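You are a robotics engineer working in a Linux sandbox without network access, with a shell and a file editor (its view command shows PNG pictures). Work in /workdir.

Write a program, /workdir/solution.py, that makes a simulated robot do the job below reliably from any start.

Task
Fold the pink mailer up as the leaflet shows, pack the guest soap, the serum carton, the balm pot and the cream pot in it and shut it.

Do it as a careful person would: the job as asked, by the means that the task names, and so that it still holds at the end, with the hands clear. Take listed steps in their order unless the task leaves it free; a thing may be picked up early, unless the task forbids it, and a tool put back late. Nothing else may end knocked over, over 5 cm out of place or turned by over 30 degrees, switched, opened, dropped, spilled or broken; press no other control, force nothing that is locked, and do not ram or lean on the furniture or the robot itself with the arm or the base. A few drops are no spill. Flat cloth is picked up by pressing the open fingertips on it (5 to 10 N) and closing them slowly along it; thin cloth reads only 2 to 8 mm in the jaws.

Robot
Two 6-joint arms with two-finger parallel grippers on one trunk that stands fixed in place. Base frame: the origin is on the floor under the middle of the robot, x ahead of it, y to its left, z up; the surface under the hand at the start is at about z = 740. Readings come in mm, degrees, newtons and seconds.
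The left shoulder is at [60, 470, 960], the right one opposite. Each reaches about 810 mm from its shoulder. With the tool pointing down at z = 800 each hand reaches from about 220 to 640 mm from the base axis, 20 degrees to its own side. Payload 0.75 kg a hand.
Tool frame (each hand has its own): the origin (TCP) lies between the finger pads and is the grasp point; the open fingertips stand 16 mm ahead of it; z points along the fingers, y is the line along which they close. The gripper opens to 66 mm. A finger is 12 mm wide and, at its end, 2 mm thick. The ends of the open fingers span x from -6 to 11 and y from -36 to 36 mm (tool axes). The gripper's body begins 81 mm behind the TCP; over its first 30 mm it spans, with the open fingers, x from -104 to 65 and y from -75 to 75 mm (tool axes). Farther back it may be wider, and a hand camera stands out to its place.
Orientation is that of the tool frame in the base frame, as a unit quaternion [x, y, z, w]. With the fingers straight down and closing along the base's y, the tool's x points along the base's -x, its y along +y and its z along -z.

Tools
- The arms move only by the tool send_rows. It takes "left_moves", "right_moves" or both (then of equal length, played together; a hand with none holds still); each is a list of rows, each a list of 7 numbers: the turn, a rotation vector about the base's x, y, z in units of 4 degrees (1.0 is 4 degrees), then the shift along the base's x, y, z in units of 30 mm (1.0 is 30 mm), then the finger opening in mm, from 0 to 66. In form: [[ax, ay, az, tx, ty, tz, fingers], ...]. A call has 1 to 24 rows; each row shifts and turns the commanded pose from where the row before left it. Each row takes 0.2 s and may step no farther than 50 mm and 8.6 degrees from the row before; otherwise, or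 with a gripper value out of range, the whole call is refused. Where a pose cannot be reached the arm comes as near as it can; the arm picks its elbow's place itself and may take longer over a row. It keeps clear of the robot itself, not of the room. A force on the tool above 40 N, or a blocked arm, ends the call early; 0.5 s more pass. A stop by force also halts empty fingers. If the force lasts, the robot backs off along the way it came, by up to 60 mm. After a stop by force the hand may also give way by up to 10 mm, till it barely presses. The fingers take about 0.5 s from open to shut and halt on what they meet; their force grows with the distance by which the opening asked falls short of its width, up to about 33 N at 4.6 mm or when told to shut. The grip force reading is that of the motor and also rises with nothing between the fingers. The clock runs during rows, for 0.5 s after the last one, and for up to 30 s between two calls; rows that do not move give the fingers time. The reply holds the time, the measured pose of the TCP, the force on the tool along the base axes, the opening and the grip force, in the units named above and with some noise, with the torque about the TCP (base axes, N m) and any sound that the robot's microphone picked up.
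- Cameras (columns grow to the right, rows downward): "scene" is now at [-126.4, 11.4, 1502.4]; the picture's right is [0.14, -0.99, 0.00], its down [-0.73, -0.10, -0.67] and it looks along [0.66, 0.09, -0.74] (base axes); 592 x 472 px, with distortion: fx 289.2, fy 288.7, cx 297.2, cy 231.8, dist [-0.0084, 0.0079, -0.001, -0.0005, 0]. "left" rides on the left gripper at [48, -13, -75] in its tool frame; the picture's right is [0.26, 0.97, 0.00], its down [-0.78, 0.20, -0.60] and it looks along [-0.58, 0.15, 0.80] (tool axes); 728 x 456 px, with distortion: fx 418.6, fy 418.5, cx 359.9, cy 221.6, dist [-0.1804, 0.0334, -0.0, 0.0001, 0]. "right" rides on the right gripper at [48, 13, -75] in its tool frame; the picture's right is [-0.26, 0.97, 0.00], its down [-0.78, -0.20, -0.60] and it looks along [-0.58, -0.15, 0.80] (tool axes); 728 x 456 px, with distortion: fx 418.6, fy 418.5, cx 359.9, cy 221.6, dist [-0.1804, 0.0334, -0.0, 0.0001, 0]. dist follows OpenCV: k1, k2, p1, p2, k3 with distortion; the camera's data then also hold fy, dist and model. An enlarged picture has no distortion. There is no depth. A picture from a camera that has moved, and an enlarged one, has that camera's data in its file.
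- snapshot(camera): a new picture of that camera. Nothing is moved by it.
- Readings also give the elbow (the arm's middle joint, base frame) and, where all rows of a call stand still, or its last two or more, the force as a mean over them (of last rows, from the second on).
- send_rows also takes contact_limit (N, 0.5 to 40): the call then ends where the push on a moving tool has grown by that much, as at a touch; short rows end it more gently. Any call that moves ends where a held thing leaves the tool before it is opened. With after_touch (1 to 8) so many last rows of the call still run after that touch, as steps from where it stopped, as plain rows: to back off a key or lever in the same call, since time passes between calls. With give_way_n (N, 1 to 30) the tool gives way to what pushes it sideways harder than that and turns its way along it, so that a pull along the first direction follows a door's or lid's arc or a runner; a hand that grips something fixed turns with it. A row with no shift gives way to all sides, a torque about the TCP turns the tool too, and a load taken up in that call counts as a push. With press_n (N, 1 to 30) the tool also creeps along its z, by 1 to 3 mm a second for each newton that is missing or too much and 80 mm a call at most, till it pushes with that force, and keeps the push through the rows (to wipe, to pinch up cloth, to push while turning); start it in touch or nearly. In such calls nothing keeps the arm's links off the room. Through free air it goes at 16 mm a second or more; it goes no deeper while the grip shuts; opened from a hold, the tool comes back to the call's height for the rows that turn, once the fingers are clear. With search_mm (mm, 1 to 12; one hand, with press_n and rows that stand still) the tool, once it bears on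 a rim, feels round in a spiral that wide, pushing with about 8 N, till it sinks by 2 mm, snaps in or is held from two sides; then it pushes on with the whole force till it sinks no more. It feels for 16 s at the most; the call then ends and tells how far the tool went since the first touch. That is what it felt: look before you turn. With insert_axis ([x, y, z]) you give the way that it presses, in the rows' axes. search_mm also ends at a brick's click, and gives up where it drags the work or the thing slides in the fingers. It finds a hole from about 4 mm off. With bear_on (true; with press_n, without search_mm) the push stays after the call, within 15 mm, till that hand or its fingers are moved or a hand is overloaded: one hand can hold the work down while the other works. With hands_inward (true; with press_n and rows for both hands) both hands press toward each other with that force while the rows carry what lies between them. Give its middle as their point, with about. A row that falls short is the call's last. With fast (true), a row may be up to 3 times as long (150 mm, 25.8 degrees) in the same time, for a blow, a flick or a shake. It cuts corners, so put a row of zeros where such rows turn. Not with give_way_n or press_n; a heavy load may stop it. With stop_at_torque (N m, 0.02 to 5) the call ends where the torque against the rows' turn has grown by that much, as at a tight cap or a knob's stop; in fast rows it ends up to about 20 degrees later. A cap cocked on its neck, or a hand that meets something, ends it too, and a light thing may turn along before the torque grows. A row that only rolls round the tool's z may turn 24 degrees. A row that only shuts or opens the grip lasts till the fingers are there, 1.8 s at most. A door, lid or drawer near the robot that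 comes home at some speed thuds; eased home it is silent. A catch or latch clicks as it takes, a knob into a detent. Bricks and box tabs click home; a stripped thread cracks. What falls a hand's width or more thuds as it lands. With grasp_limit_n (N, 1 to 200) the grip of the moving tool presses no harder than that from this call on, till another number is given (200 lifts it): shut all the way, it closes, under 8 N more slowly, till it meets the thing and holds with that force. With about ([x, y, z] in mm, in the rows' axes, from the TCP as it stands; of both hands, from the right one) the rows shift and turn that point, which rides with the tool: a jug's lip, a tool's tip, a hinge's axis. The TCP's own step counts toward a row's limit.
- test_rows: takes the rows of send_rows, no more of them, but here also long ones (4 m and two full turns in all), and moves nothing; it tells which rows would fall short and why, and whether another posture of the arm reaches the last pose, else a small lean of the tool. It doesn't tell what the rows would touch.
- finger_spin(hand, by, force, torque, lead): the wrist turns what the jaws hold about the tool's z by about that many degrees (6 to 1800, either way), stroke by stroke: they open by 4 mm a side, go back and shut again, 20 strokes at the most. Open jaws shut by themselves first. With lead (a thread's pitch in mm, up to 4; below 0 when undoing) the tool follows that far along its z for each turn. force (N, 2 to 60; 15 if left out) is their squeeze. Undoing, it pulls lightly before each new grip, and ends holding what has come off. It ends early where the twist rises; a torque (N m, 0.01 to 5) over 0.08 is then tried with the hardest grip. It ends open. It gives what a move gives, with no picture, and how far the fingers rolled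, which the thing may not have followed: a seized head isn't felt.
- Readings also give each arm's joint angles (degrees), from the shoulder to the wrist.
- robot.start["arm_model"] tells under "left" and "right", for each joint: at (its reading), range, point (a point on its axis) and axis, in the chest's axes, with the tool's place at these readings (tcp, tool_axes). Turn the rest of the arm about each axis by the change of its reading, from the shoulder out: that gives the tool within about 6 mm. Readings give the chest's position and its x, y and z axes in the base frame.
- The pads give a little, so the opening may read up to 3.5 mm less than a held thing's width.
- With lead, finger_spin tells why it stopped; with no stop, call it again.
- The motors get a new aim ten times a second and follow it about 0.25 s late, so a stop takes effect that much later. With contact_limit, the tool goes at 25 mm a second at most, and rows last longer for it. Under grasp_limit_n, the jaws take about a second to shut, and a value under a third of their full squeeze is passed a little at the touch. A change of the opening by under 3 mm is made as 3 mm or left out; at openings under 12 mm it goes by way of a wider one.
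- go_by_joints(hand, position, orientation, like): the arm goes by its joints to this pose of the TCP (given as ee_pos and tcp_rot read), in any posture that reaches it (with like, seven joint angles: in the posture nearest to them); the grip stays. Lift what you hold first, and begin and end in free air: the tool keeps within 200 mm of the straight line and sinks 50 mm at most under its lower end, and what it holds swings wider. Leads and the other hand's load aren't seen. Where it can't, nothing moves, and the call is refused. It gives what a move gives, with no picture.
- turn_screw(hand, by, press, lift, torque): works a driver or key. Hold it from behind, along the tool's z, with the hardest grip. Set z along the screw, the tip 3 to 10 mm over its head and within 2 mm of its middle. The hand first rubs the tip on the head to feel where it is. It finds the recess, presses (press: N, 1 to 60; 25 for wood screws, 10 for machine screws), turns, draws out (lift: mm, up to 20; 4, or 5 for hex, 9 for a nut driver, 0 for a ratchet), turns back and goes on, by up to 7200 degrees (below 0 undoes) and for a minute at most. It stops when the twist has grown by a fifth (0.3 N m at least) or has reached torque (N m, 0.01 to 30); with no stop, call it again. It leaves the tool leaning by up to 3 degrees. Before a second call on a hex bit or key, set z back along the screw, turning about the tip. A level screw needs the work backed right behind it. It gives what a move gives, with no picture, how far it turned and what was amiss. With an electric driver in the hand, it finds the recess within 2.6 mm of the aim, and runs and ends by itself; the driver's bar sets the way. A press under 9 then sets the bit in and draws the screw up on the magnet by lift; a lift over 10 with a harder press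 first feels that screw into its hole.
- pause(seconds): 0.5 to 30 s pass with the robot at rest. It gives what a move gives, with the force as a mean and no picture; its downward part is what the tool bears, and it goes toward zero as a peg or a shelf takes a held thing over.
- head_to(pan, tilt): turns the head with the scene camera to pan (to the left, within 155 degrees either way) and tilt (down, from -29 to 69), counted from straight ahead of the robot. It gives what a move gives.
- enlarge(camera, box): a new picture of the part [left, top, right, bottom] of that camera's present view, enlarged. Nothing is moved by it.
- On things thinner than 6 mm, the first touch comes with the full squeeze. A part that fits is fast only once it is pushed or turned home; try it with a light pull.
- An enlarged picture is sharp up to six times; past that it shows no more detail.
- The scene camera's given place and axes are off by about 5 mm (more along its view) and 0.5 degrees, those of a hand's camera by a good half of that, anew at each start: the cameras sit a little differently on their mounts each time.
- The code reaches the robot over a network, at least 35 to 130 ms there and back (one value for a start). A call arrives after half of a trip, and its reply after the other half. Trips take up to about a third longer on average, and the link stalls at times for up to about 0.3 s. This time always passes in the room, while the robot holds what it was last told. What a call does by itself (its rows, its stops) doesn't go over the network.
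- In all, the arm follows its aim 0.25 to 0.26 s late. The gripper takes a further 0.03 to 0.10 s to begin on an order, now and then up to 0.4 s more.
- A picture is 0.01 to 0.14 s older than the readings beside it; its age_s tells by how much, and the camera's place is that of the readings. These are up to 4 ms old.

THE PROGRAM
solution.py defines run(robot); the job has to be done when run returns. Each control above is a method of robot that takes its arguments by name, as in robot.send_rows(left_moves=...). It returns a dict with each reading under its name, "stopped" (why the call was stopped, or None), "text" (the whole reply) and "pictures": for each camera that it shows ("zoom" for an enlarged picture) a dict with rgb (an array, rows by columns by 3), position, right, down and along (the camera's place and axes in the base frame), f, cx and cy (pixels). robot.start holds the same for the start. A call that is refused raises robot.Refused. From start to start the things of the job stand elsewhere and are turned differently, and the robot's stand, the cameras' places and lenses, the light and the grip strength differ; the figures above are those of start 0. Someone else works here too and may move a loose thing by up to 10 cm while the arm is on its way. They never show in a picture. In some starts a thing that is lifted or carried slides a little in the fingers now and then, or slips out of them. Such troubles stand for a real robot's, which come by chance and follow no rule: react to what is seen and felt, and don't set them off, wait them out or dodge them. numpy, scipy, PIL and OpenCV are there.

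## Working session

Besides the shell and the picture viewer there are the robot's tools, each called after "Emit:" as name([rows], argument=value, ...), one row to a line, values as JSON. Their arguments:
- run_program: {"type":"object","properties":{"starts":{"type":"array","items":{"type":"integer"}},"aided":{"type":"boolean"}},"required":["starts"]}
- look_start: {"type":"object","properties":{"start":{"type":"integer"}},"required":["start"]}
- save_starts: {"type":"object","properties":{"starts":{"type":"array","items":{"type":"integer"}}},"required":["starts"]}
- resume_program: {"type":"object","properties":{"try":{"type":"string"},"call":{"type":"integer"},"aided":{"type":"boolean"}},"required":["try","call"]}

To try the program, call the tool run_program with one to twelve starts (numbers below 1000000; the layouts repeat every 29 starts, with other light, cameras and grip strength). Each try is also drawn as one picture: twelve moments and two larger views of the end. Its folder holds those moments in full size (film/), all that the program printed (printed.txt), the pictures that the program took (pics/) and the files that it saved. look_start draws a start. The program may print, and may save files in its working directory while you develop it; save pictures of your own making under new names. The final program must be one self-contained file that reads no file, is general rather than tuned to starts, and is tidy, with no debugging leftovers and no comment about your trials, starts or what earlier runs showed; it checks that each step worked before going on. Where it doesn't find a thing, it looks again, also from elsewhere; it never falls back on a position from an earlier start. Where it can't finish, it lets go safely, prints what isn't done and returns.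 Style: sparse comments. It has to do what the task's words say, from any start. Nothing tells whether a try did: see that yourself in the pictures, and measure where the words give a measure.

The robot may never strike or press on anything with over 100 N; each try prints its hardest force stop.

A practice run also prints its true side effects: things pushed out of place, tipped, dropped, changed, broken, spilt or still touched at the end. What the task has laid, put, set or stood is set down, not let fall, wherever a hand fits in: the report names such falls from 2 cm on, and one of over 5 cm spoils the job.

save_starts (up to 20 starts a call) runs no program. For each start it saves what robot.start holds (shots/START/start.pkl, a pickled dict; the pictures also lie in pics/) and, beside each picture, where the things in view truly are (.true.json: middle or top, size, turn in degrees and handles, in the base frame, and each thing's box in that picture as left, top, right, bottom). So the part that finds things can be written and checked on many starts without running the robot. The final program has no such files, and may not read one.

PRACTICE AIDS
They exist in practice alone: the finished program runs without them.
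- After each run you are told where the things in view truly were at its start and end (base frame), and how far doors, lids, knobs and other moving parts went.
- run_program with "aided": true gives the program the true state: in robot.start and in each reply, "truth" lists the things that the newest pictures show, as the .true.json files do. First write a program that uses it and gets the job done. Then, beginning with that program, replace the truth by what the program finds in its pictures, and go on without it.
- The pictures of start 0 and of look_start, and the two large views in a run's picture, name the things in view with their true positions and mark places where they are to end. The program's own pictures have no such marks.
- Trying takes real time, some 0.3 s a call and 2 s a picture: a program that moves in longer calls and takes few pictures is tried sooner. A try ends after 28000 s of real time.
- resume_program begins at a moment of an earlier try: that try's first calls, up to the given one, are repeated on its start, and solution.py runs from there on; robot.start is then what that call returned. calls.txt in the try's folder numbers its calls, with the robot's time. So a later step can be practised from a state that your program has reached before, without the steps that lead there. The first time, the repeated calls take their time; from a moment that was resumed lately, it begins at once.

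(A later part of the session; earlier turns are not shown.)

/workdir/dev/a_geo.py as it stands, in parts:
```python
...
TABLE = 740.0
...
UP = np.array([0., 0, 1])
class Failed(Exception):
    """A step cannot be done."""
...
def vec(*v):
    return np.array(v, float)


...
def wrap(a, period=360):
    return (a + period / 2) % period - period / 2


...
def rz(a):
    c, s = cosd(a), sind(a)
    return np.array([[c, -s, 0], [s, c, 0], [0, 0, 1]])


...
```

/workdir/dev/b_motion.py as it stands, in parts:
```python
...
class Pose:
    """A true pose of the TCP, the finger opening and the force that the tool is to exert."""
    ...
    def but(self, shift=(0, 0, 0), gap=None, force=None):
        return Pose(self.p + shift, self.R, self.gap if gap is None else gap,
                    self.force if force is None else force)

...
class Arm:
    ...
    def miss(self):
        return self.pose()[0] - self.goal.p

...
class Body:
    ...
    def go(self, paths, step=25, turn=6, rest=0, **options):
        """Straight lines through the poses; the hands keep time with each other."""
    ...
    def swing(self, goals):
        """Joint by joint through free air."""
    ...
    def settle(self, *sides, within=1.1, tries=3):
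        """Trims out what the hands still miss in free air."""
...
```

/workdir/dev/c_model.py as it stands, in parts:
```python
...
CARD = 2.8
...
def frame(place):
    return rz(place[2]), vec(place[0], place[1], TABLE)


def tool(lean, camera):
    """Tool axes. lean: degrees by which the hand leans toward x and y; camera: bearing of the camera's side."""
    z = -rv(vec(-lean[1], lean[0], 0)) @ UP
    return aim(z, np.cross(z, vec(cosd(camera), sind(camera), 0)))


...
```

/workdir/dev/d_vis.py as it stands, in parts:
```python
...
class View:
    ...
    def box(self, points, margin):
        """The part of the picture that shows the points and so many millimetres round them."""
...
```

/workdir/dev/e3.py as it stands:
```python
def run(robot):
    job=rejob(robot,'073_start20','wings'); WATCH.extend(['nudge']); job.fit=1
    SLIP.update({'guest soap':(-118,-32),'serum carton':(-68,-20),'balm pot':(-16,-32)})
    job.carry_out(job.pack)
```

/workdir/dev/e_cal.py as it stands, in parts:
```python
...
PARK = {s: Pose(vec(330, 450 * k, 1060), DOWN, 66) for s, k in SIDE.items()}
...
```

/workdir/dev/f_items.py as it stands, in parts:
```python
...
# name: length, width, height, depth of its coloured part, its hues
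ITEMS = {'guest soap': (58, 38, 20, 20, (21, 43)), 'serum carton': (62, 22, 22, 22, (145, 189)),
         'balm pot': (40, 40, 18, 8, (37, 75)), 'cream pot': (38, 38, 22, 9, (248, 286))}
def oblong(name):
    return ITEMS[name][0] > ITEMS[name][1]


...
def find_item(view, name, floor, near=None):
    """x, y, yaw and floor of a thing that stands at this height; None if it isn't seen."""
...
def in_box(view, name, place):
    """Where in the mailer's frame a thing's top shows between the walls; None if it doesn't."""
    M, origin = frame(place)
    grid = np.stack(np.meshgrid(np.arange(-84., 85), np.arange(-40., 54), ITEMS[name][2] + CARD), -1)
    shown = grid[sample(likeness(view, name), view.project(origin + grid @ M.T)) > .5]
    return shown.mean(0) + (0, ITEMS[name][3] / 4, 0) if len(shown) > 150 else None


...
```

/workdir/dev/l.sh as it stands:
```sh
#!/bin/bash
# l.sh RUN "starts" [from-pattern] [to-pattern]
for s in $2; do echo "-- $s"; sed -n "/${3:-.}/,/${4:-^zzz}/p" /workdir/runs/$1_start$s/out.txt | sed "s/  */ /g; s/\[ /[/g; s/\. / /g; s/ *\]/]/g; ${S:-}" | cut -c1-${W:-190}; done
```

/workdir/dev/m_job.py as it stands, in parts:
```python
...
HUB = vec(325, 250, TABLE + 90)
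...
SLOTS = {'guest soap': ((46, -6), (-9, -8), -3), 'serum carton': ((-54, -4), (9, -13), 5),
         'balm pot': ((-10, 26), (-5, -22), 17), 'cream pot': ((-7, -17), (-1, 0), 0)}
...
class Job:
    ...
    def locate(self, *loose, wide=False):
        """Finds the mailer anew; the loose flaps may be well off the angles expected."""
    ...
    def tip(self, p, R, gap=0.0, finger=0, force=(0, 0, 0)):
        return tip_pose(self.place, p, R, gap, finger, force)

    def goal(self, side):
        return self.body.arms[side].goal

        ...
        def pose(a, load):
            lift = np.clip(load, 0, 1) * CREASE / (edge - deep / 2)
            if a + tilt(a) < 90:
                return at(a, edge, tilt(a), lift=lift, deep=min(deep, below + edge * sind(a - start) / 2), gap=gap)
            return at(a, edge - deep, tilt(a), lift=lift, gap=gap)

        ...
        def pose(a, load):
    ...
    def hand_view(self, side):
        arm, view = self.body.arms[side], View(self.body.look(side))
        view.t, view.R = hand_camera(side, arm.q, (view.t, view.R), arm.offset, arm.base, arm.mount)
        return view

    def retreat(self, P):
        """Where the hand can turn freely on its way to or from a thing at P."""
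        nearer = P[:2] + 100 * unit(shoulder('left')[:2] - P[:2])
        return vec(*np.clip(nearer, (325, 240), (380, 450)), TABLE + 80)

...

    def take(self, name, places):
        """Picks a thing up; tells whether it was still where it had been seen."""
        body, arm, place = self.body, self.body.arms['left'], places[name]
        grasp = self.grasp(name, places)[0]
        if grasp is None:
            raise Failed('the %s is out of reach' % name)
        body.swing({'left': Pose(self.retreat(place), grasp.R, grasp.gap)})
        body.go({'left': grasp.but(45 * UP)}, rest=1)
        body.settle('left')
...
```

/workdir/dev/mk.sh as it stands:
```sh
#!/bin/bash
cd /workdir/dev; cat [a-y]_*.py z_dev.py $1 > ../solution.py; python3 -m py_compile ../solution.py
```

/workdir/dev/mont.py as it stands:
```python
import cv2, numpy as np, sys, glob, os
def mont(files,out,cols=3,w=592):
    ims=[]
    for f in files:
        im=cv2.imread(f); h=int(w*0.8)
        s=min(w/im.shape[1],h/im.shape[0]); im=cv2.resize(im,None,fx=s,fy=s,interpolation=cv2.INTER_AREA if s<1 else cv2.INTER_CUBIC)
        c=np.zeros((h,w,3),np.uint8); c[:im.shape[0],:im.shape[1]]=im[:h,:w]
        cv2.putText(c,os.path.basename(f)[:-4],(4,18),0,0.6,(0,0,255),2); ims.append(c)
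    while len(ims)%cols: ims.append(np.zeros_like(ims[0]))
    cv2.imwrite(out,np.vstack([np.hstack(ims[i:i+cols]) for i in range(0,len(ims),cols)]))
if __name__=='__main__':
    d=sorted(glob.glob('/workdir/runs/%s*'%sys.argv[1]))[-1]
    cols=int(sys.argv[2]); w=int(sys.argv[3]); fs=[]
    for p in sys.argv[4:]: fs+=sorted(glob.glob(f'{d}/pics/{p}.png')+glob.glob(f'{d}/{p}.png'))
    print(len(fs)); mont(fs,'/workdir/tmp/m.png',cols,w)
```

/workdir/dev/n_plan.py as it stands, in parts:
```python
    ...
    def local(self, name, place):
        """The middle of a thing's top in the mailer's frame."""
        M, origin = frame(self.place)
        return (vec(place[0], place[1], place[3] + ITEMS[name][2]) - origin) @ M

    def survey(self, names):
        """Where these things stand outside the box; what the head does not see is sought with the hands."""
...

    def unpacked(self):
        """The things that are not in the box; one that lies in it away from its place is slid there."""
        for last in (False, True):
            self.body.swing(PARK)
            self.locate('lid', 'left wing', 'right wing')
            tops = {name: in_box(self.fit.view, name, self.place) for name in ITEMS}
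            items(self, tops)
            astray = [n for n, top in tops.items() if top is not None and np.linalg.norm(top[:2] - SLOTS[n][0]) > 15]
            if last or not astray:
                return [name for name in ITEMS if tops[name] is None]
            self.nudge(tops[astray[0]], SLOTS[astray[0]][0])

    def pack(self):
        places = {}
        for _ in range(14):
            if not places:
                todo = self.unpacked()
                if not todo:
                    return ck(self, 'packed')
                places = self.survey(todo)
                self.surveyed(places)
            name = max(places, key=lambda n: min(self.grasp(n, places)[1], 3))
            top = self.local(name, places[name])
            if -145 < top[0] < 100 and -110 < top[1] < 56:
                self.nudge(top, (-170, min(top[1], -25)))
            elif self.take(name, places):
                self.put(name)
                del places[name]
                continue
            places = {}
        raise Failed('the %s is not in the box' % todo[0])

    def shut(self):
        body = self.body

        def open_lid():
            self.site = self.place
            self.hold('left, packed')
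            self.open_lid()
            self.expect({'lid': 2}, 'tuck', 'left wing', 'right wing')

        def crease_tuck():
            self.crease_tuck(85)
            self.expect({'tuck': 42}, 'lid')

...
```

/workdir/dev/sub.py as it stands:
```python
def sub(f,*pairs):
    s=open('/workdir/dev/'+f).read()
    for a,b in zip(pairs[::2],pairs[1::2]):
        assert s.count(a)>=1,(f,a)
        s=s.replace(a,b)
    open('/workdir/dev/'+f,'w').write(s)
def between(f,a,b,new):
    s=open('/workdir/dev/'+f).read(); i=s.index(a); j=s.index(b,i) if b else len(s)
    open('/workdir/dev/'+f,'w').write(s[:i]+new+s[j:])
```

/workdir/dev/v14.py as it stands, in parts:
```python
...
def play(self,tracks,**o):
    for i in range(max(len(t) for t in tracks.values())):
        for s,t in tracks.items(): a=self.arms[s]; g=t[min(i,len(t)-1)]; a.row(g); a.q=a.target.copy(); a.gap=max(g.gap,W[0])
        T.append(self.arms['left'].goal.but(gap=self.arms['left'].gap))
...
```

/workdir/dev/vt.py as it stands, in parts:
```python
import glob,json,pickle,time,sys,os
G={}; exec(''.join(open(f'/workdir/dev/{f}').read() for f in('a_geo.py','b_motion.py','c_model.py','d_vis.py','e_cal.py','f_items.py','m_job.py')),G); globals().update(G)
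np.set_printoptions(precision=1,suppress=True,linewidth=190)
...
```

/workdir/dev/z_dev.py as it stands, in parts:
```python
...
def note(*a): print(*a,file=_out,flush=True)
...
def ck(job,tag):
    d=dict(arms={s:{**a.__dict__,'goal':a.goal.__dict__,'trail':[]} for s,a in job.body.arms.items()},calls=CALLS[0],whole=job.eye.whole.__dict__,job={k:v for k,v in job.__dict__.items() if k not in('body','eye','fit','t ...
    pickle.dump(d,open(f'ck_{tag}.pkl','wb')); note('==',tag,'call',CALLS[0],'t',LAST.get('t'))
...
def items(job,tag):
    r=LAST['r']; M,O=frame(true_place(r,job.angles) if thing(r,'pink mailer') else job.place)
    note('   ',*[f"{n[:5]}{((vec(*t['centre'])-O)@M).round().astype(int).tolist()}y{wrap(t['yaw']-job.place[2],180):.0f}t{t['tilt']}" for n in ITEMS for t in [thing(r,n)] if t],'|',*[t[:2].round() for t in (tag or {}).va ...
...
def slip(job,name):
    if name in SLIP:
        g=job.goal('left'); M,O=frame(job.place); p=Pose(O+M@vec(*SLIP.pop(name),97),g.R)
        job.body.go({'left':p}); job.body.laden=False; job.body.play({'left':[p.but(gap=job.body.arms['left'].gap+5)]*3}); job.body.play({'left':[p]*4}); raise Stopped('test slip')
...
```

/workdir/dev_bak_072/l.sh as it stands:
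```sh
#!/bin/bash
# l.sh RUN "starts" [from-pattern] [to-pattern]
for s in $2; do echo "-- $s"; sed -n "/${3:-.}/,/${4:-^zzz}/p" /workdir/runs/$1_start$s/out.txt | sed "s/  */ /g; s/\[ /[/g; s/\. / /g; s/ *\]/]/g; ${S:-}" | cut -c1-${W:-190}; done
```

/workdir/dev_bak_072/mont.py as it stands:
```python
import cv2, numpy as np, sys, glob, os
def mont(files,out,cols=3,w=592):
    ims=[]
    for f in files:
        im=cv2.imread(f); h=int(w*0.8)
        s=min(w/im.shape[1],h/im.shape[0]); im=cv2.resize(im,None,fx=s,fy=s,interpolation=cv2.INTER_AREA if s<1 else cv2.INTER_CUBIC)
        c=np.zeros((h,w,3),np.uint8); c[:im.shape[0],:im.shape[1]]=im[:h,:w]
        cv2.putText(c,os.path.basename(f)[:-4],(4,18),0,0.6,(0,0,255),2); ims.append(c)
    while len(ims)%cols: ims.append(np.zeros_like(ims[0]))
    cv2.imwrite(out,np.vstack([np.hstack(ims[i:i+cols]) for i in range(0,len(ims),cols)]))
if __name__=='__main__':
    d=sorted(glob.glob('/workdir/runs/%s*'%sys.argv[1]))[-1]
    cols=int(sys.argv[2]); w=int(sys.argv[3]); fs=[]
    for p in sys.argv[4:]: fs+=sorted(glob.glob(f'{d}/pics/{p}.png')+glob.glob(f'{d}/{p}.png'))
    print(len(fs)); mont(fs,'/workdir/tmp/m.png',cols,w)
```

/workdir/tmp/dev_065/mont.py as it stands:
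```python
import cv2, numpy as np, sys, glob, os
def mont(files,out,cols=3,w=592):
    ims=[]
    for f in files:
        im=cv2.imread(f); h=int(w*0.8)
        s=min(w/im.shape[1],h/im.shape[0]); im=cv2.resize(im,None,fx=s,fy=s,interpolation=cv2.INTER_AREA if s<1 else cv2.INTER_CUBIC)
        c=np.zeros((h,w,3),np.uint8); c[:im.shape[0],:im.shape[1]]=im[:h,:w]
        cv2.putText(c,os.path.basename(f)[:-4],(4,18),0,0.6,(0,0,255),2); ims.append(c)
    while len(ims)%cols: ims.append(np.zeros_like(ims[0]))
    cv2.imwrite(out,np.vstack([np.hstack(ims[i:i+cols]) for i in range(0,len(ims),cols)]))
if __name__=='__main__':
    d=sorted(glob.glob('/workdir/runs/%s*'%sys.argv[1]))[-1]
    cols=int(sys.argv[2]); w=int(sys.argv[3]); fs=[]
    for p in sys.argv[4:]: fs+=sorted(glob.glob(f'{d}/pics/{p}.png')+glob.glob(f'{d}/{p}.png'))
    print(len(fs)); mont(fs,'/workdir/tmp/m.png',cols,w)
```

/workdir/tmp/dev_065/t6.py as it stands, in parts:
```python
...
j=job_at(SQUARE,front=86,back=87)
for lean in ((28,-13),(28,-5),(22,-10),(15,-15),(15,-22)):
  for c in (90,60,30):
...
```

```bash
cd /workdir/dev; S='/carry_out/d' ./l.sh 076 20; python3 mont.py 076_start20 4 400 'v/*[de]d' 
```

```text
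-- 20
377 unpacked [356 -20 -97] e[-0.4 -2.9 -0.4] 207-3 lid=1 Lwing=95/94 Rwing=95/95 
 guest[-319, -2, 18]y-1t0 serum[-223, 87, 19]y-10t0 balm [-227, -9, 17]y5t0 cream[-313, 93, 19]y-17t0 |
378 survey guest[396, 296, 81, 748]e[4.4 -3.5 -1]r22 serum[472, 190, 73, 748]e[3 -4.3 -0.2]r22 balm [378, 206, 36, 748]e[3.5 -3.2 -0]r27 cream[490, 278, 24, 748]e[4.1 -5.4 -0]r24
383 hover guest soap None 
385 unpacked [356 -20 -97] e[0.1 -2.8 -0.7] 206-3 lid=1 Lwing=95 Rwing=95/95 
 guest[-258, 47, 18]y-2t0 serum[-223, 88, 19]y-10t0 balm [-227, -8, 17]y5t0 cream[-313, 95, 19]y-17t0 |
386 survey guest[436, 230, 79, 748]e[4 -4.4 -1.6]r22 serum[472, 190, 72, 748]e[3.5 -4.3 -1]r10 balm [378, 206, 36, 748]e[3.5 -3.1 -0]r27 cream[490, 278, 24, 748]e[4.1 -5.4 -0]r24
390 hover guest soap [3.7 -0.4 1] e[7.6 -4.8 -0.6]
 gap 37.6 [0.3 0.2 -1.1]
401 put [356 -20 -97] e[-0.1 -2.9 -0.9] 208-3 
STOPPED test slip
417 unpacked [356 -20 -97] e[0.5 -2.9 -0.9] 195-1 lid=-0 Lwing=95 Rwing=95/94 
 guest[-115, -23, 10]y-89t0 serum[-223, 89, 19]y-10t0 balm [-227, -7, 17]y5t0 cream[-313, 97, 19]y-17t0 |
418 survey guest[347, 100, 5, 740]e[2.1 1 11.2]r-17 serum[472, 190, 73, 748]e[3 -4.3 -0.4]r22 balm [377, 206, 36, 748]e[3.3 -3.1 -0]r27 cream[490, 278, 24, 748]e[4.1 -5.4 -0]r24
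422 hover serum carton [3.9 -1.4 -0.6] e[6.9 -5.7 -1]
 gap 21.2 [-1.6 1.3 -1.9]
431 put [356 -21 -97] e[0.2 -2.8 -0.7] 196-1 
STOPPED test slip
447 unpacked [356 -21 -97] e[0.5 -3.3 -0.8] 196-1 lid=-0 Lwing=95 Rwing=95/94 
 guest[-114, -24, 10]y-89t0 serum[-66, -16, 14]y83t0 balm [-227, -7, 17]y5t0 cream[-313, 96, 19]y-17t0 | [-64 -3.]
448 survey guest[347, 100, 5, 740]e[1.8 0.9 11.2]r-17 balm [377, 206, 36, 748]e[3.4 -3.2 -0]r27 cream[490, 278, 24, 748]e[4.1 -5.4 -0]r24
452 hover balm pot [3.8 1.6 -24] e[7.1 -1.6 -0]
 gap 38.8 [0.2 2.1 -1.7]
460 put [356 -21 -97] e[0.1 -2.8 -0.5] 197-1 
STOPPED test slip
476 unpacked [356 -20 -97] e[0.2 -3.3 -0.9] 190-1 lid=-0 Lwing=95 Rwing=95/94 
 guest[-114, -24, 10]y-89t0 serum[-66, -16, 14]y83t0 balm [-15, -32, 12]y7t0 cream[-313, 96, 19]y-17t0 | [-64 -2.] [-14 -22.]
 484 nudge slid l:m[5 -5 3]F[0 0 -1]g0
489 unpacked [391 -30 -98] e[0.4 -2.8 -1.1] 192-1 lid=0 Lwing=95 Rwing=94/94 
 guest[-119, -62, 10]y-88t0 serum[-67, -16, 14]y84t0 balm [-13, -26, 12]y6t0 cream[-320, 55, 19]y-16t0 | [-11 -20.] [-64 -2.] [-11 -18.]
490 survey cream[490, 278, 24, 748]e[4.1 -5.4 -0]r24
493 hover cream pot [4.7 -0.8 24] e[8.8 -6.2 -0]
 gap 35.9 [0.4 0.5 -0.4]
503 put [391 -30 -98] e[0.3 -3.4 -0.3] 189-0 
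 put down l:m[1 2 14]F[-5 -4 18]g36
512 unpacked [391 -30 -98] e[0.2 -3.2 -1] 191-1 lid=1 Lwing=95 Rwing=95/94 
 guest[-119, -62, 10]y-88t0 serum[-67, -16, 14]y84t0 balm [-11, -24, 12]y6t0 cream[-4, -16, 32]y12t0 | [-11 -24.] [-64 -1.] [-5 -4.]
519 >> stopped in row 6 (left hand): the force on the tool passed its limit at 44 N (the readings are from after the stop); the commanded pose is now the measured one
STOPPED stopped in row 6 (left hand): the force on the tool passed its limit at 44 N (the readings are from after the stop); the commanded pose is now the measured one
532 unpacked [391 -30 -98] e[0.1 -3.2 -1] 191-2 lid=1 Lwing=95 Rwing=95/94 
 guest[-119, -62, 10]y-88t0 serum[-67, -16, 14]y84t0 balm [-10, -23, 12]y6t0 cream[-8, -10, 32]y10t0 | [-8 -22.] [-64 -1.] [-9 -24.] [-8 1.]
539 >> stopped in row 6 (left hand): the force on the tool passed its limit at 41 N (the readings are from after the stop); the commanded pose is now the measured one
STOPPED stopped in row 6 (left hand): the force on the tool passed its limit at 41 N (the readings are from after the stop); the commanded pose is now the measured one
8
```

View /workdir/tmp/m.png

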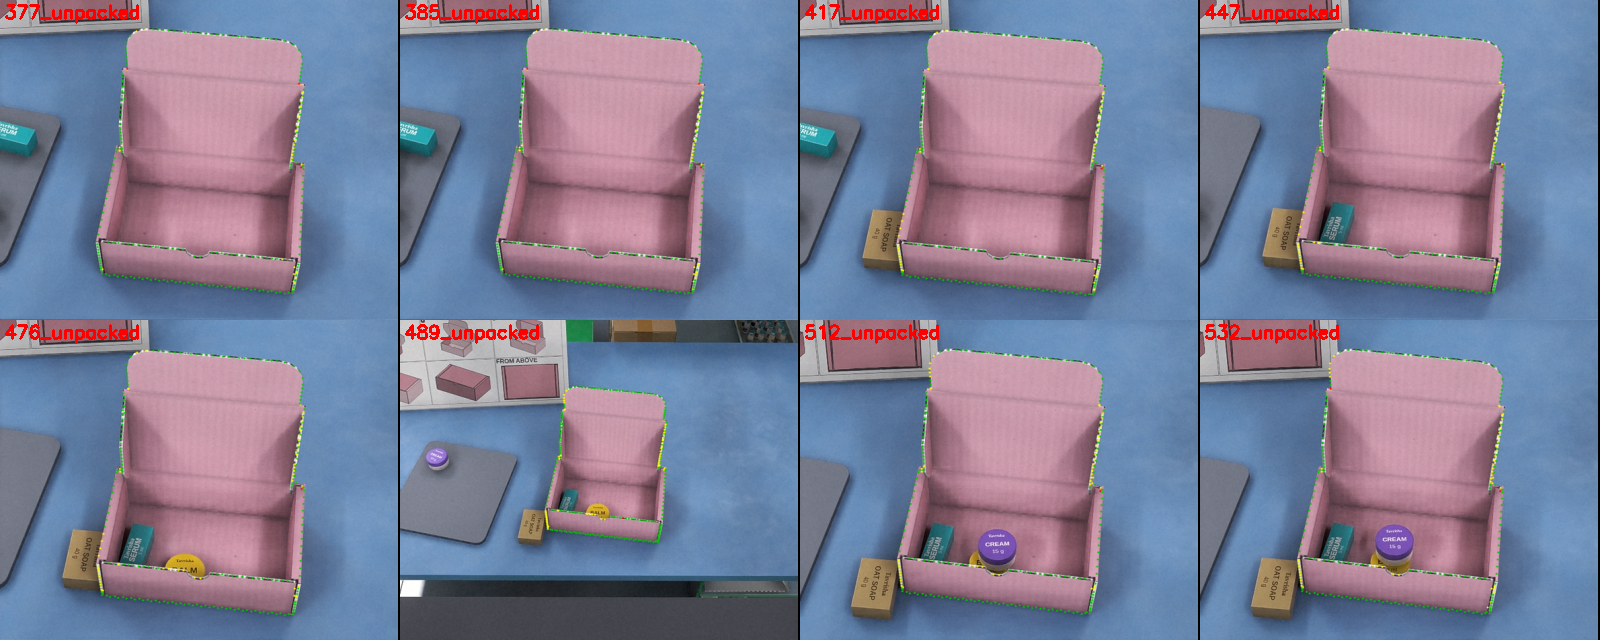

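```bash
cd /workdir/dev; python3 - <<'E'
from sub import *
between('m_job.py',"    def take(self",None,'''    def seize(self, name, place, grasp, within):
        """Looks at a thing from just above, grips and lifts it; tells whether it was there and is held."""
        body, arm = self.body, self.body.arms['left']
        body.go({'left': grasp.but(45 * UP)}, rest=1)
        body.settle('left')
        view = self.hand_view('left')
        seen = find_item(view, name, place[3], place)
        self.noted(view, name, place, seen)
        if seen is None:
            return False
        shift, turn = (seen - place)[:3] * (1, 1, 0), wrap(seen[2] - place[2], 180) * oblong(name)
        if max(np.linalg.norm(shift), abs(turn)) > within:
            return False
        grasp = Pose(grasp.p + shift, rz(turn) @ grasp.R, grasp.gap)
        body.go({'left': grasp.but(24 * UP)}, rest=1)
        body.settle('left')
        body.go({'left': grasp}, step=8, rest=1)
        body.play({'left': [grasp.but(gap=0)]}, grasp_limit_n=8)
        note('   gap', arm.gap, arm.miss())
        if not 15 < arm.gap < ITEMS[name][1] + 4:
            body.go({'left': [grasp, grasp, grasp.but(70 * UP)]})
            return False
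        body.laden, self.taken_from = True, grasp
        body.go({'left': grasp.but(45 * UP, 0)}, step=12)
        return True

    def take(self, name, places):
        body, place, grasp = self.body, places[name], self.grasp(name, places)[0]
        if grasp is None:
            raise Failed('the %s is out of reach' % name)
        body.swing({'left': Pose(self.retreat(place), grasp.R, grasp.gap)})
        held = self.seize(name, place, grasp, 12)
        body.go({'left': Pose(self.retreat(place), grasp.R, self.goal('left').gap)})
        return held

    def reaching(self, x, y, R, gap=0.0):
        """The pose that holds a thing on the floor of the box."""
        return self.tip(vec(x, y, CARD + 12) + 6.5 * R[:, 2], R, gap)

    def slot(self, name):
        (x, y), lean, turn = SLOTS[name]
        return self.reaching(x, y, rz(turn) @ tool(lean, 90))

    def way_in(self, pose):
        """To beside the box, over its left end before the wing, and to above the pose."""
        M, origin = frame(self.place)
        way = [HUB, origin + M @ vec(-190, -30, 97), origin + M @ vec(-55, -24, 97), pose.p - 62 * pose.R[:, 2]]
        return [Pose(p, pose.R, pose.gap) for p in way]

    def put(self, name):
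        hub, beside = self.way_in(self.slot(name))[:2]
        self.body.swing({'left': hub})
        self.body.go({'left': beside})
        self.locate()
        slip(self, name)
        self.body.go({'left': self.way_in(self.slot(name))[2:]})
        self.set_down(name)

    def set_down(self, name):
        body, down = self.body, self.slot(name)
        body.go({'left': down.but(-32 * down.R[:, 2])}, rest=1)
        body.settle('left')
        body.go({'left': down.but(-10 * down.R[:, 2])}, step=6)
        body.laden = False
        body.go({'left': down.but(force=-2 * UP)}, step=5, rest=1)
        self.watch('down')
        down = down.but(gap=body.arms['left'].gap + 6)
        body.play({'left': [down] * 2}, grasp_limit_n=200)
        body.go({'left': self.way_in(down)[::-1]}, step=18)

    def restow(self, name, top):
        """Takes a thing that has fallen into the box to its place there."""
        x, y, gap = top[0], top[1], ITEMS[name][1] + 12
        lean = -np.sign(x) * np.clip(abs(x) + gap / 2 - 54, 0, 26), np.clip(-.45 * (y + 20), -22, 0)
        grasp = self.reaching(x, y, tool(lean, 90), gap)
        way = self.way_in(grasp)
        self.body.swing({'left': way[0]})
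        self.body.go({'left': way[1:]})
        if self.seize(name, vec(*(grasp.p + 10 * grasp.R[:, 2])[:2], self.place[2] + 90, TABLE + CARD), grasp, 30):
            return self.set_down(name)
        self.body.go({'left': way[::-1]})

    def draw_off(self, top):
        """Slides a thing that has fallen against the box away to the left, under a fingertip."""
        body, R = self.body, tool((-24, -10), 125)
        start, end = self.tip(top, R), self.tip((-170, min(top[1], -25), top[2]), R)
        body.swing({'left': Pose(HUB, start.R)})
        body.go({'left': [end.but(55 * UP), start.but(55 * UP), start.but(10 * UP)]}, rest=1)
        body.settle('left')
        body.go({'left': [start] + [p.but(force=-6 * UP) for p in (start, end, end)] + [end]}, step=6)
        self.watch('slid')
        body.go({'left': [end.but(55 * UP), Pose(HUB, end.R)]})
''')
sub('f_items.py',"shown.mean(0) + (0, ITEMS[name][3] / 4, 0) if len(shown) > 150","shown.mean(0) if len(shown) > .2 * ITEMS[name][0] * ITEMS[name][1]","(21, 43)","(21, 41)")
between('n_plan.py',"    def unpacked(self","    def shut",'''    def pack(self):
        places, restowed = {}, []
        for _ in range(16):
            if not places:
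                self.body.swing(PARK)
                self.locate('lid', 'left wing', 'right wing')
                tops = {name: in_box(self.fit.view, name, self.place) for name in ITEMS}
                items(self, tops)
                todo = [name for name in ITEMS if tops[name] is None]
                astray = [name for name in ITEMS if name not in todo and restowed.count(name) < 2
                          and np.any(np.abs(tops[name][:2] - SLOTS[name][0]) > (9, 16))]
                if astray:
                    restowed.append(astray[0])
                    self.restow(astray[0], tops[astray[0]])
                    continue
                if not todo:
                    return ck(self, 'packed')
                places = self.survey(todo)
                self.surveyed(places)
            tops = [self.local(name, place) for name, place in places.items()]
            near = [top for top in tops if -145 < top[0] < 100 and -110 < top[1] < 56]
            name = max(places, key=lambda n: min(self.grasp(n, places)[1], 3))
            if near:
                self.draw_off(near[0])
            elif self.take(name, places):
                self.put(name)
                del places[name]
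                continue
            places = {}
        raise Failed('not all things are in the box')

''')
sub('e3.py',"['nudge']","['draw_off']","(-118,-32)","(-118,-26)","(-16,-32)","(15,-22)","(-68,-20)","(-66,-24)")
E
export OMP_NUM_THREADS=1; timeout 500 python3 v14.py | grep -E "=|FAIL"| cut -c1-260; ./mk.sh e3.py
```

```text
28 gu25 | se13 | ba27 | cr23 lslack=6
```

Emit:
resume_program(try="073_start20", call=375, aided=true)

```text
start 20: the program ran to its end; ended at 1168 s after 238 calls; force stops 0; side effects: gift serum was dropped, not set down; serum carton was let fall 8 cm into its place; picture: runs/077_start20/film.png
truly, at the start (base frame, mm): pink mailer middle [411.0, -124.0, 741.0], turned -116.0 degrees; guest soap middle [392.0, 300.0, 758.0], turned -98.0 degrees; pink mailer inside top [414.0, -126.0, 743.0], turned -116.0 degrees; serum carton middle [469.0, 194.0, 759.0], turned -107.0 degrees; balm pot middle [374.0, 209.0, 757.0], turned -92.0 degrees; cream pot middle [486.0, 283.0, 759.0], turned -114.0 degrees; pink mailer front wall middle [334.0, -88.0, 741.0], turned to 0.0 degrees (shut 90.0, open 0.0); pink mailer left front ear middle [384.0, 15.0, 741.0], turned to -0.0 degrees (shut 90.0, open 0.0); sample board middle [429.0, 246.0, 744.0], turned -102.0 degrees; pink mailer left outer wall middle [464.0, -14.0, 741.0], turned to -0.0 degrees (shut 90.0, open 0.0); pink mailer left wall top middle [478.0, 15.0, 741.0], turned to 0.0 degrees (shut 90.0, open 0.0); pink mailer right front ear middle [285.0, -192.0, 741.0], turned to -0.0 degrees (shut 90.0, open 0.0); pink mailer left inner wall middle [491.0, 44.0, 741.0], turned to 0.0 degrees (shut 90.0, open 0.0); pink mailer back wall middle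 [488.0, -161.0, 741.0], turned to -0.0 degrees (shut 90.0, open 0.0); pink mailer right outer wall middle [358.0, -235.0, 741.0], turned to -0.0 degrees (shut 90.0, open 0.0); pink mailer left back ear middle [536.0, -57.0, 741.0], turned to 0.0 degrees (shut 90.0, open 0.0)
truly, at the end (base frame, mm): pink mailer middle [353.0, -20.0, 741.0], turned -95.0 degrees; guest soap middle [339.0, -66.0, 753.0], turned 172.0 degrees; pink mailer inside top [357.0, -20.0, 743.0], turned -95.0 degrees; serum carton middle [325.0, 19.0, 754.0], turned 58.0 degrees; balm pot middle [387.0, -9.0, 752.0], turned -69.0 degrees; cream pot middle [345.0, -15.0, 754.0], turned -90.0 degrees; orange cloth middle [444.0, -573.0, 765.0], its own corners [[530.0, -548.0, 745.0], [512.0, -618.0, 745.0], [478.0, -615.0, 750.0], [383.0, -490.0, 745.0]], 26% lying open; cloth tray middle [460.0, -575.0, 752.0], turned -90.0 degrees; sample board middle [433.0, 270.0, 744.0], turned -110.0 degrees; pink mailer right lid wing middle [383.0, -103.0, 856.0], turned to 94.4 degrees (shut 90.0, open 0.0); pink mailer right wall top middle [345.0, -110.0, 800.0], turned to 88.3 degrees (shut 90.0, open 0.0); pink mailer right outer wall middle [345.0, -113.0, 771.0], turned to 89.5 degrees (shut 90.0, open 0.0); pink mailer right inner wall middle [346.0, -106.0, 771.0], turned to 91.0 degrees (shut 90.0, open 0.0); pink mailer right front ear middle [314.0, -107.0, 769.0], turned to 89.5 degrees (shut 90.0, open 0.0); pink mailer tuck flap middle [413.0, -25.0, 935.0], turned to 1.0 degrees (shut 90.0, open 0.0)
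truly, parts that move: pink mailer front wall turns from 90 (shut) to 0 (open) degrees: 0 at the start, 0 to 90 on the way, 90 at the end; pink mailer left front ear turns from 90 (shut) to 0 (open) degrees: -0 at the start, -0 to 89.5 on the way, 89.5 at the end; pink mailer left outer wall turns from 90 (shut) to 0 (open) degrees: -0 at the start, -0 to 89.5 on the way, 89.5 at the end; pink mailer left wall top turns from 90 (shut) to 0 (open) degrees: 0 at the start, 0 to 87.5 on the way, 87.5 at the end; pink mailer right front ear turns from 90 (shut) to 0 (open) degrees: -0 at the start, -0 to 89.5 on the way, 89.5 at the end; pink mailer left inner wall turns from 90 (shut) to 0 (open) degrees: 0 at the start, 0 to 91.8 on the way, 91.8 at the end; pink mailer back wall turns from 90 (shut) to 0 (open) degrees: -0 at the start, -0 to 89.4 on the way, 89.4 at the end; pink mailer right outer wall turns from 90 (shut) to 0 (open) degrees: -0 at the start, -0 to 89.5 on the way, 89.5 at the end
```

```bash
cd /workdir/dev; S='/carry_out/d; / put \[/d; s/lid=.*//' ./l.sh 077 20; python3 mont.py 077_start20 4 400 'v/*pack' 
```

```text
-- 20
377 pack [356 -20 -97] e[-0.4 -2.9 -0.4] 207-3 
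 guest[-319, -2, 18]y-1t0 serum[-223, 87, 19]y-10t0 balm [-227, -9, 17]y5t0 cream[-313, 93, 19]y-17t0 |
378 survey guest[396, 296, 81, 748]e[4.4 -3.5 -1]r22 serum[472, 190, 73, 748]e[3 -4.3 -0.2]r22 balm [378, 206, 36, 748]e[3.5 -3.2 -0]r27 cream[490, 278, 36, 748]e[4.1 -5.4 -0]r24
384 hover guest soap None 
387 pack [356 -20 -97] e[0 -2.8 -0.8] 206-3 
 guest[-258, 47, 18]y-2t0 serum[-222, 88, 19]y-10t0 balm [-227, -8, 17]y5t0 cream[-313, 95, 19]y-17t0 |
388 survey guest[436, 230, 79, 748]e[4 -4.4 -2.2]r22 serum[473, 190, 72, 748]e[3.5 -4.3 -1]r11 balm [378, 206, 0, 748]e[3.5 -3.1 -0]r27 cream[490, 278, 24, 748]e[4.1 -5.4 -0]r24
391 hover guest soap [3.5 -0.4 1.6] e[7.5 -4.8 -0.6]
 gap 37.6 [-0.9 1.5 -0.9]
STOPPED test slip
415 pack [356 -21 -97] e[0.2 -3.1 -0.7] 212-1 
 guest[-146, -16, 19]y-71t90 serum[-223, 90, 19]y-10t0 balm [-228, -6, 17]y5t0 cream[-313, 97, 19]y-17t0 |
420 survey guest[365, 113, 10, 740]e[9.3 -16 -2.2]r-23 serum[472, 190, 73, 748]e[3.4 -4.1 -0.4]r22 balm [377, 206, 36, 748]e[3.4 -2.9 -0]r27 cream[490, 278, 24, 748]e[4.1 -5.4 -0]r24
 428 draw_off slid l:m[5 12 14]F[6 2 16]g0
432 pack [356 -21 -97] e[0.3 -3.1 -0.7] 216-1 
 guest[-291, -62, 17]y22t12 serum[-244, 87, 19]y-19t0 balm [-263, -7, 17]y-4t0 cream[-331, 108, 19]y-26t0 |
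433 survey guest[335, 278, 109, 740]e[9.8 -0.1 4.4]r23 serum[472, 210, 64, 748]e[3.9 -4.7 0.2]r22 balm [381, 240, 12, 748]e[4.1 -3.9 -0]r27 cream[503, 294, 24, 748]e[3.8 -5.2 -0]r24
437 hover guest soap [-0.4 -1.5 -3] e[9.4 -1.5 1.4]
 gap 37.7 [7.4 1 4.5]
 set_down down l:m[-1 -1 -1]F[-4 -3 2]g38
457 hover serum carton [0 -2.2 -0.4] e[6.9 -5.9 -1.2]
 gap 21.2 [-0.1 1.6 -2.2]
STOPPED test slip
485 pack [356 -21 -97] e[0.8 -2.8 -1.2] 212-1 
 guest[48, -10, 13]y88t0 serum[-24, -19, 14]y-34t90 balm [-259, -7, 17]y-3t0 cream[-329, 107, 19]y-25t0 | [48 -7.] [-26 -18.]
493 hover serum carton [-3.4 1 55.4] e[-1.1 0.7 -0.4]
497 pack [356 -21 -97] e[0.7 -2.8 -1.1] 216-1 
 guest[48, -10, 13]y88t0 serum[-24, -19, 14]y-34t90 balm [-259, -7, 17]y-3t0 cream[-329, 107, 19]y-25t0 | [48 -7.] [-26 -18.]
505 hover serum carton [-3.1 1.4 55.4] e[-0.7 1.1 -0.4]
509 pack [357 -21 -97] e[0.8 -2.8 -1.1] 217-1 
 guest[48, -10, 13]y88t0 serum[-24, -19, 14]y-34t90 balm [-259, -7, 17]y-3t0 cream[-329, 107, 19]y-25t0 | [48 -7.] [-26 -18.]
510 survey balm [378, 237, 12, 748]e[3.8 -3 -0]r27 cream[499, 293, 24, 748]e[4.1 -5.8 -0]r24
515 hover balm pot [4.6 1.3 -12] e[8.4 -1.7 -0]
 gap 38.9 [-0.4 0.7 -2.2]
STOPPED test slip
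540 pack [357 -21 -97] e[0.7 -2.8 -0.9] 193-1 
 guest[48, -10, 13]y88t0 serum[-24, -19, 14]y-34t90 balm [18, -20, 33]y10t3 cream[-329, 106, 19]y-25t0 | [50 -6.] [-27 -18.] [19 -8.]
546 hover serum carton [-1.5 -0.2 58.5] e[0.8 -0.5 2.8]
550 pack [356 -21 -97] e[0.5 -2.8 -0.9] 197-1 
 guest[48, -10, 13]y88t0 serum[-24, -19, 14]y-34t90 balm [18, -20, 33]y10t3 cream[-329, 106, 19]y-25t0 | [50 -6.] [-27 -18.] [19 -8.]
556 hover serum carton [-2.8 0.7 56.1] e[-0.4 0.5 0.4]
560 pack [357 -21 -97] e[0.7 -2.8 -0.9] 212-1 
 guest[48, -10, 13]y88t0 serum[-24, -19, 14]y-34t90 balm [18, -20, 33]y10t3 cream[-329, 106, 19]y-25t0 | [50 -6.] [-26 -18.] [19 -8.]
568 hover balm pot [-19.3 2 6.8] e[-7 -2.4 0]
 gap 39.2 [4.2 -3.5 17.2]
 set_down down l:m[1 1 -1]F[-1 -2 2]g39
581 pack [355 -25 -96] e[0.2 -3.4 -1] 221-1 
 guest[46, -11, 13]y88t0 serum[-31, -30, 14]y-30t90 balm [-14, 34, 12]y27t0 cream[-331, 113, 19]y-26t0 | [42 -5.] [-38 -23.] [-15 31.]
582 survey cream[499, 293, 24, 748]e[4.1 -5.8 -0]r24
588 hover cream pot [4.7 -0.3 -24] e[8.7 -6.1 -0]
 gap 36.4 [-3.4 1.6 -2.2]
 set_down down l:m[-1 4 2]F[1 2 5]g36
613 pack [353 -23 -95] e[0.1 -3.3 -0.6] 219-0 
 guest[47, -10, 13]y87t0 serum[-36, -31, 14]y-27t180 balm [-14, 33, 12]y26t0 cream[-4, -8, 14]y5t0 | [43 -5.] [-45 -24.] [-14 32.] [-4 -12.]
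== packed call 613 t 1167.9
12
```

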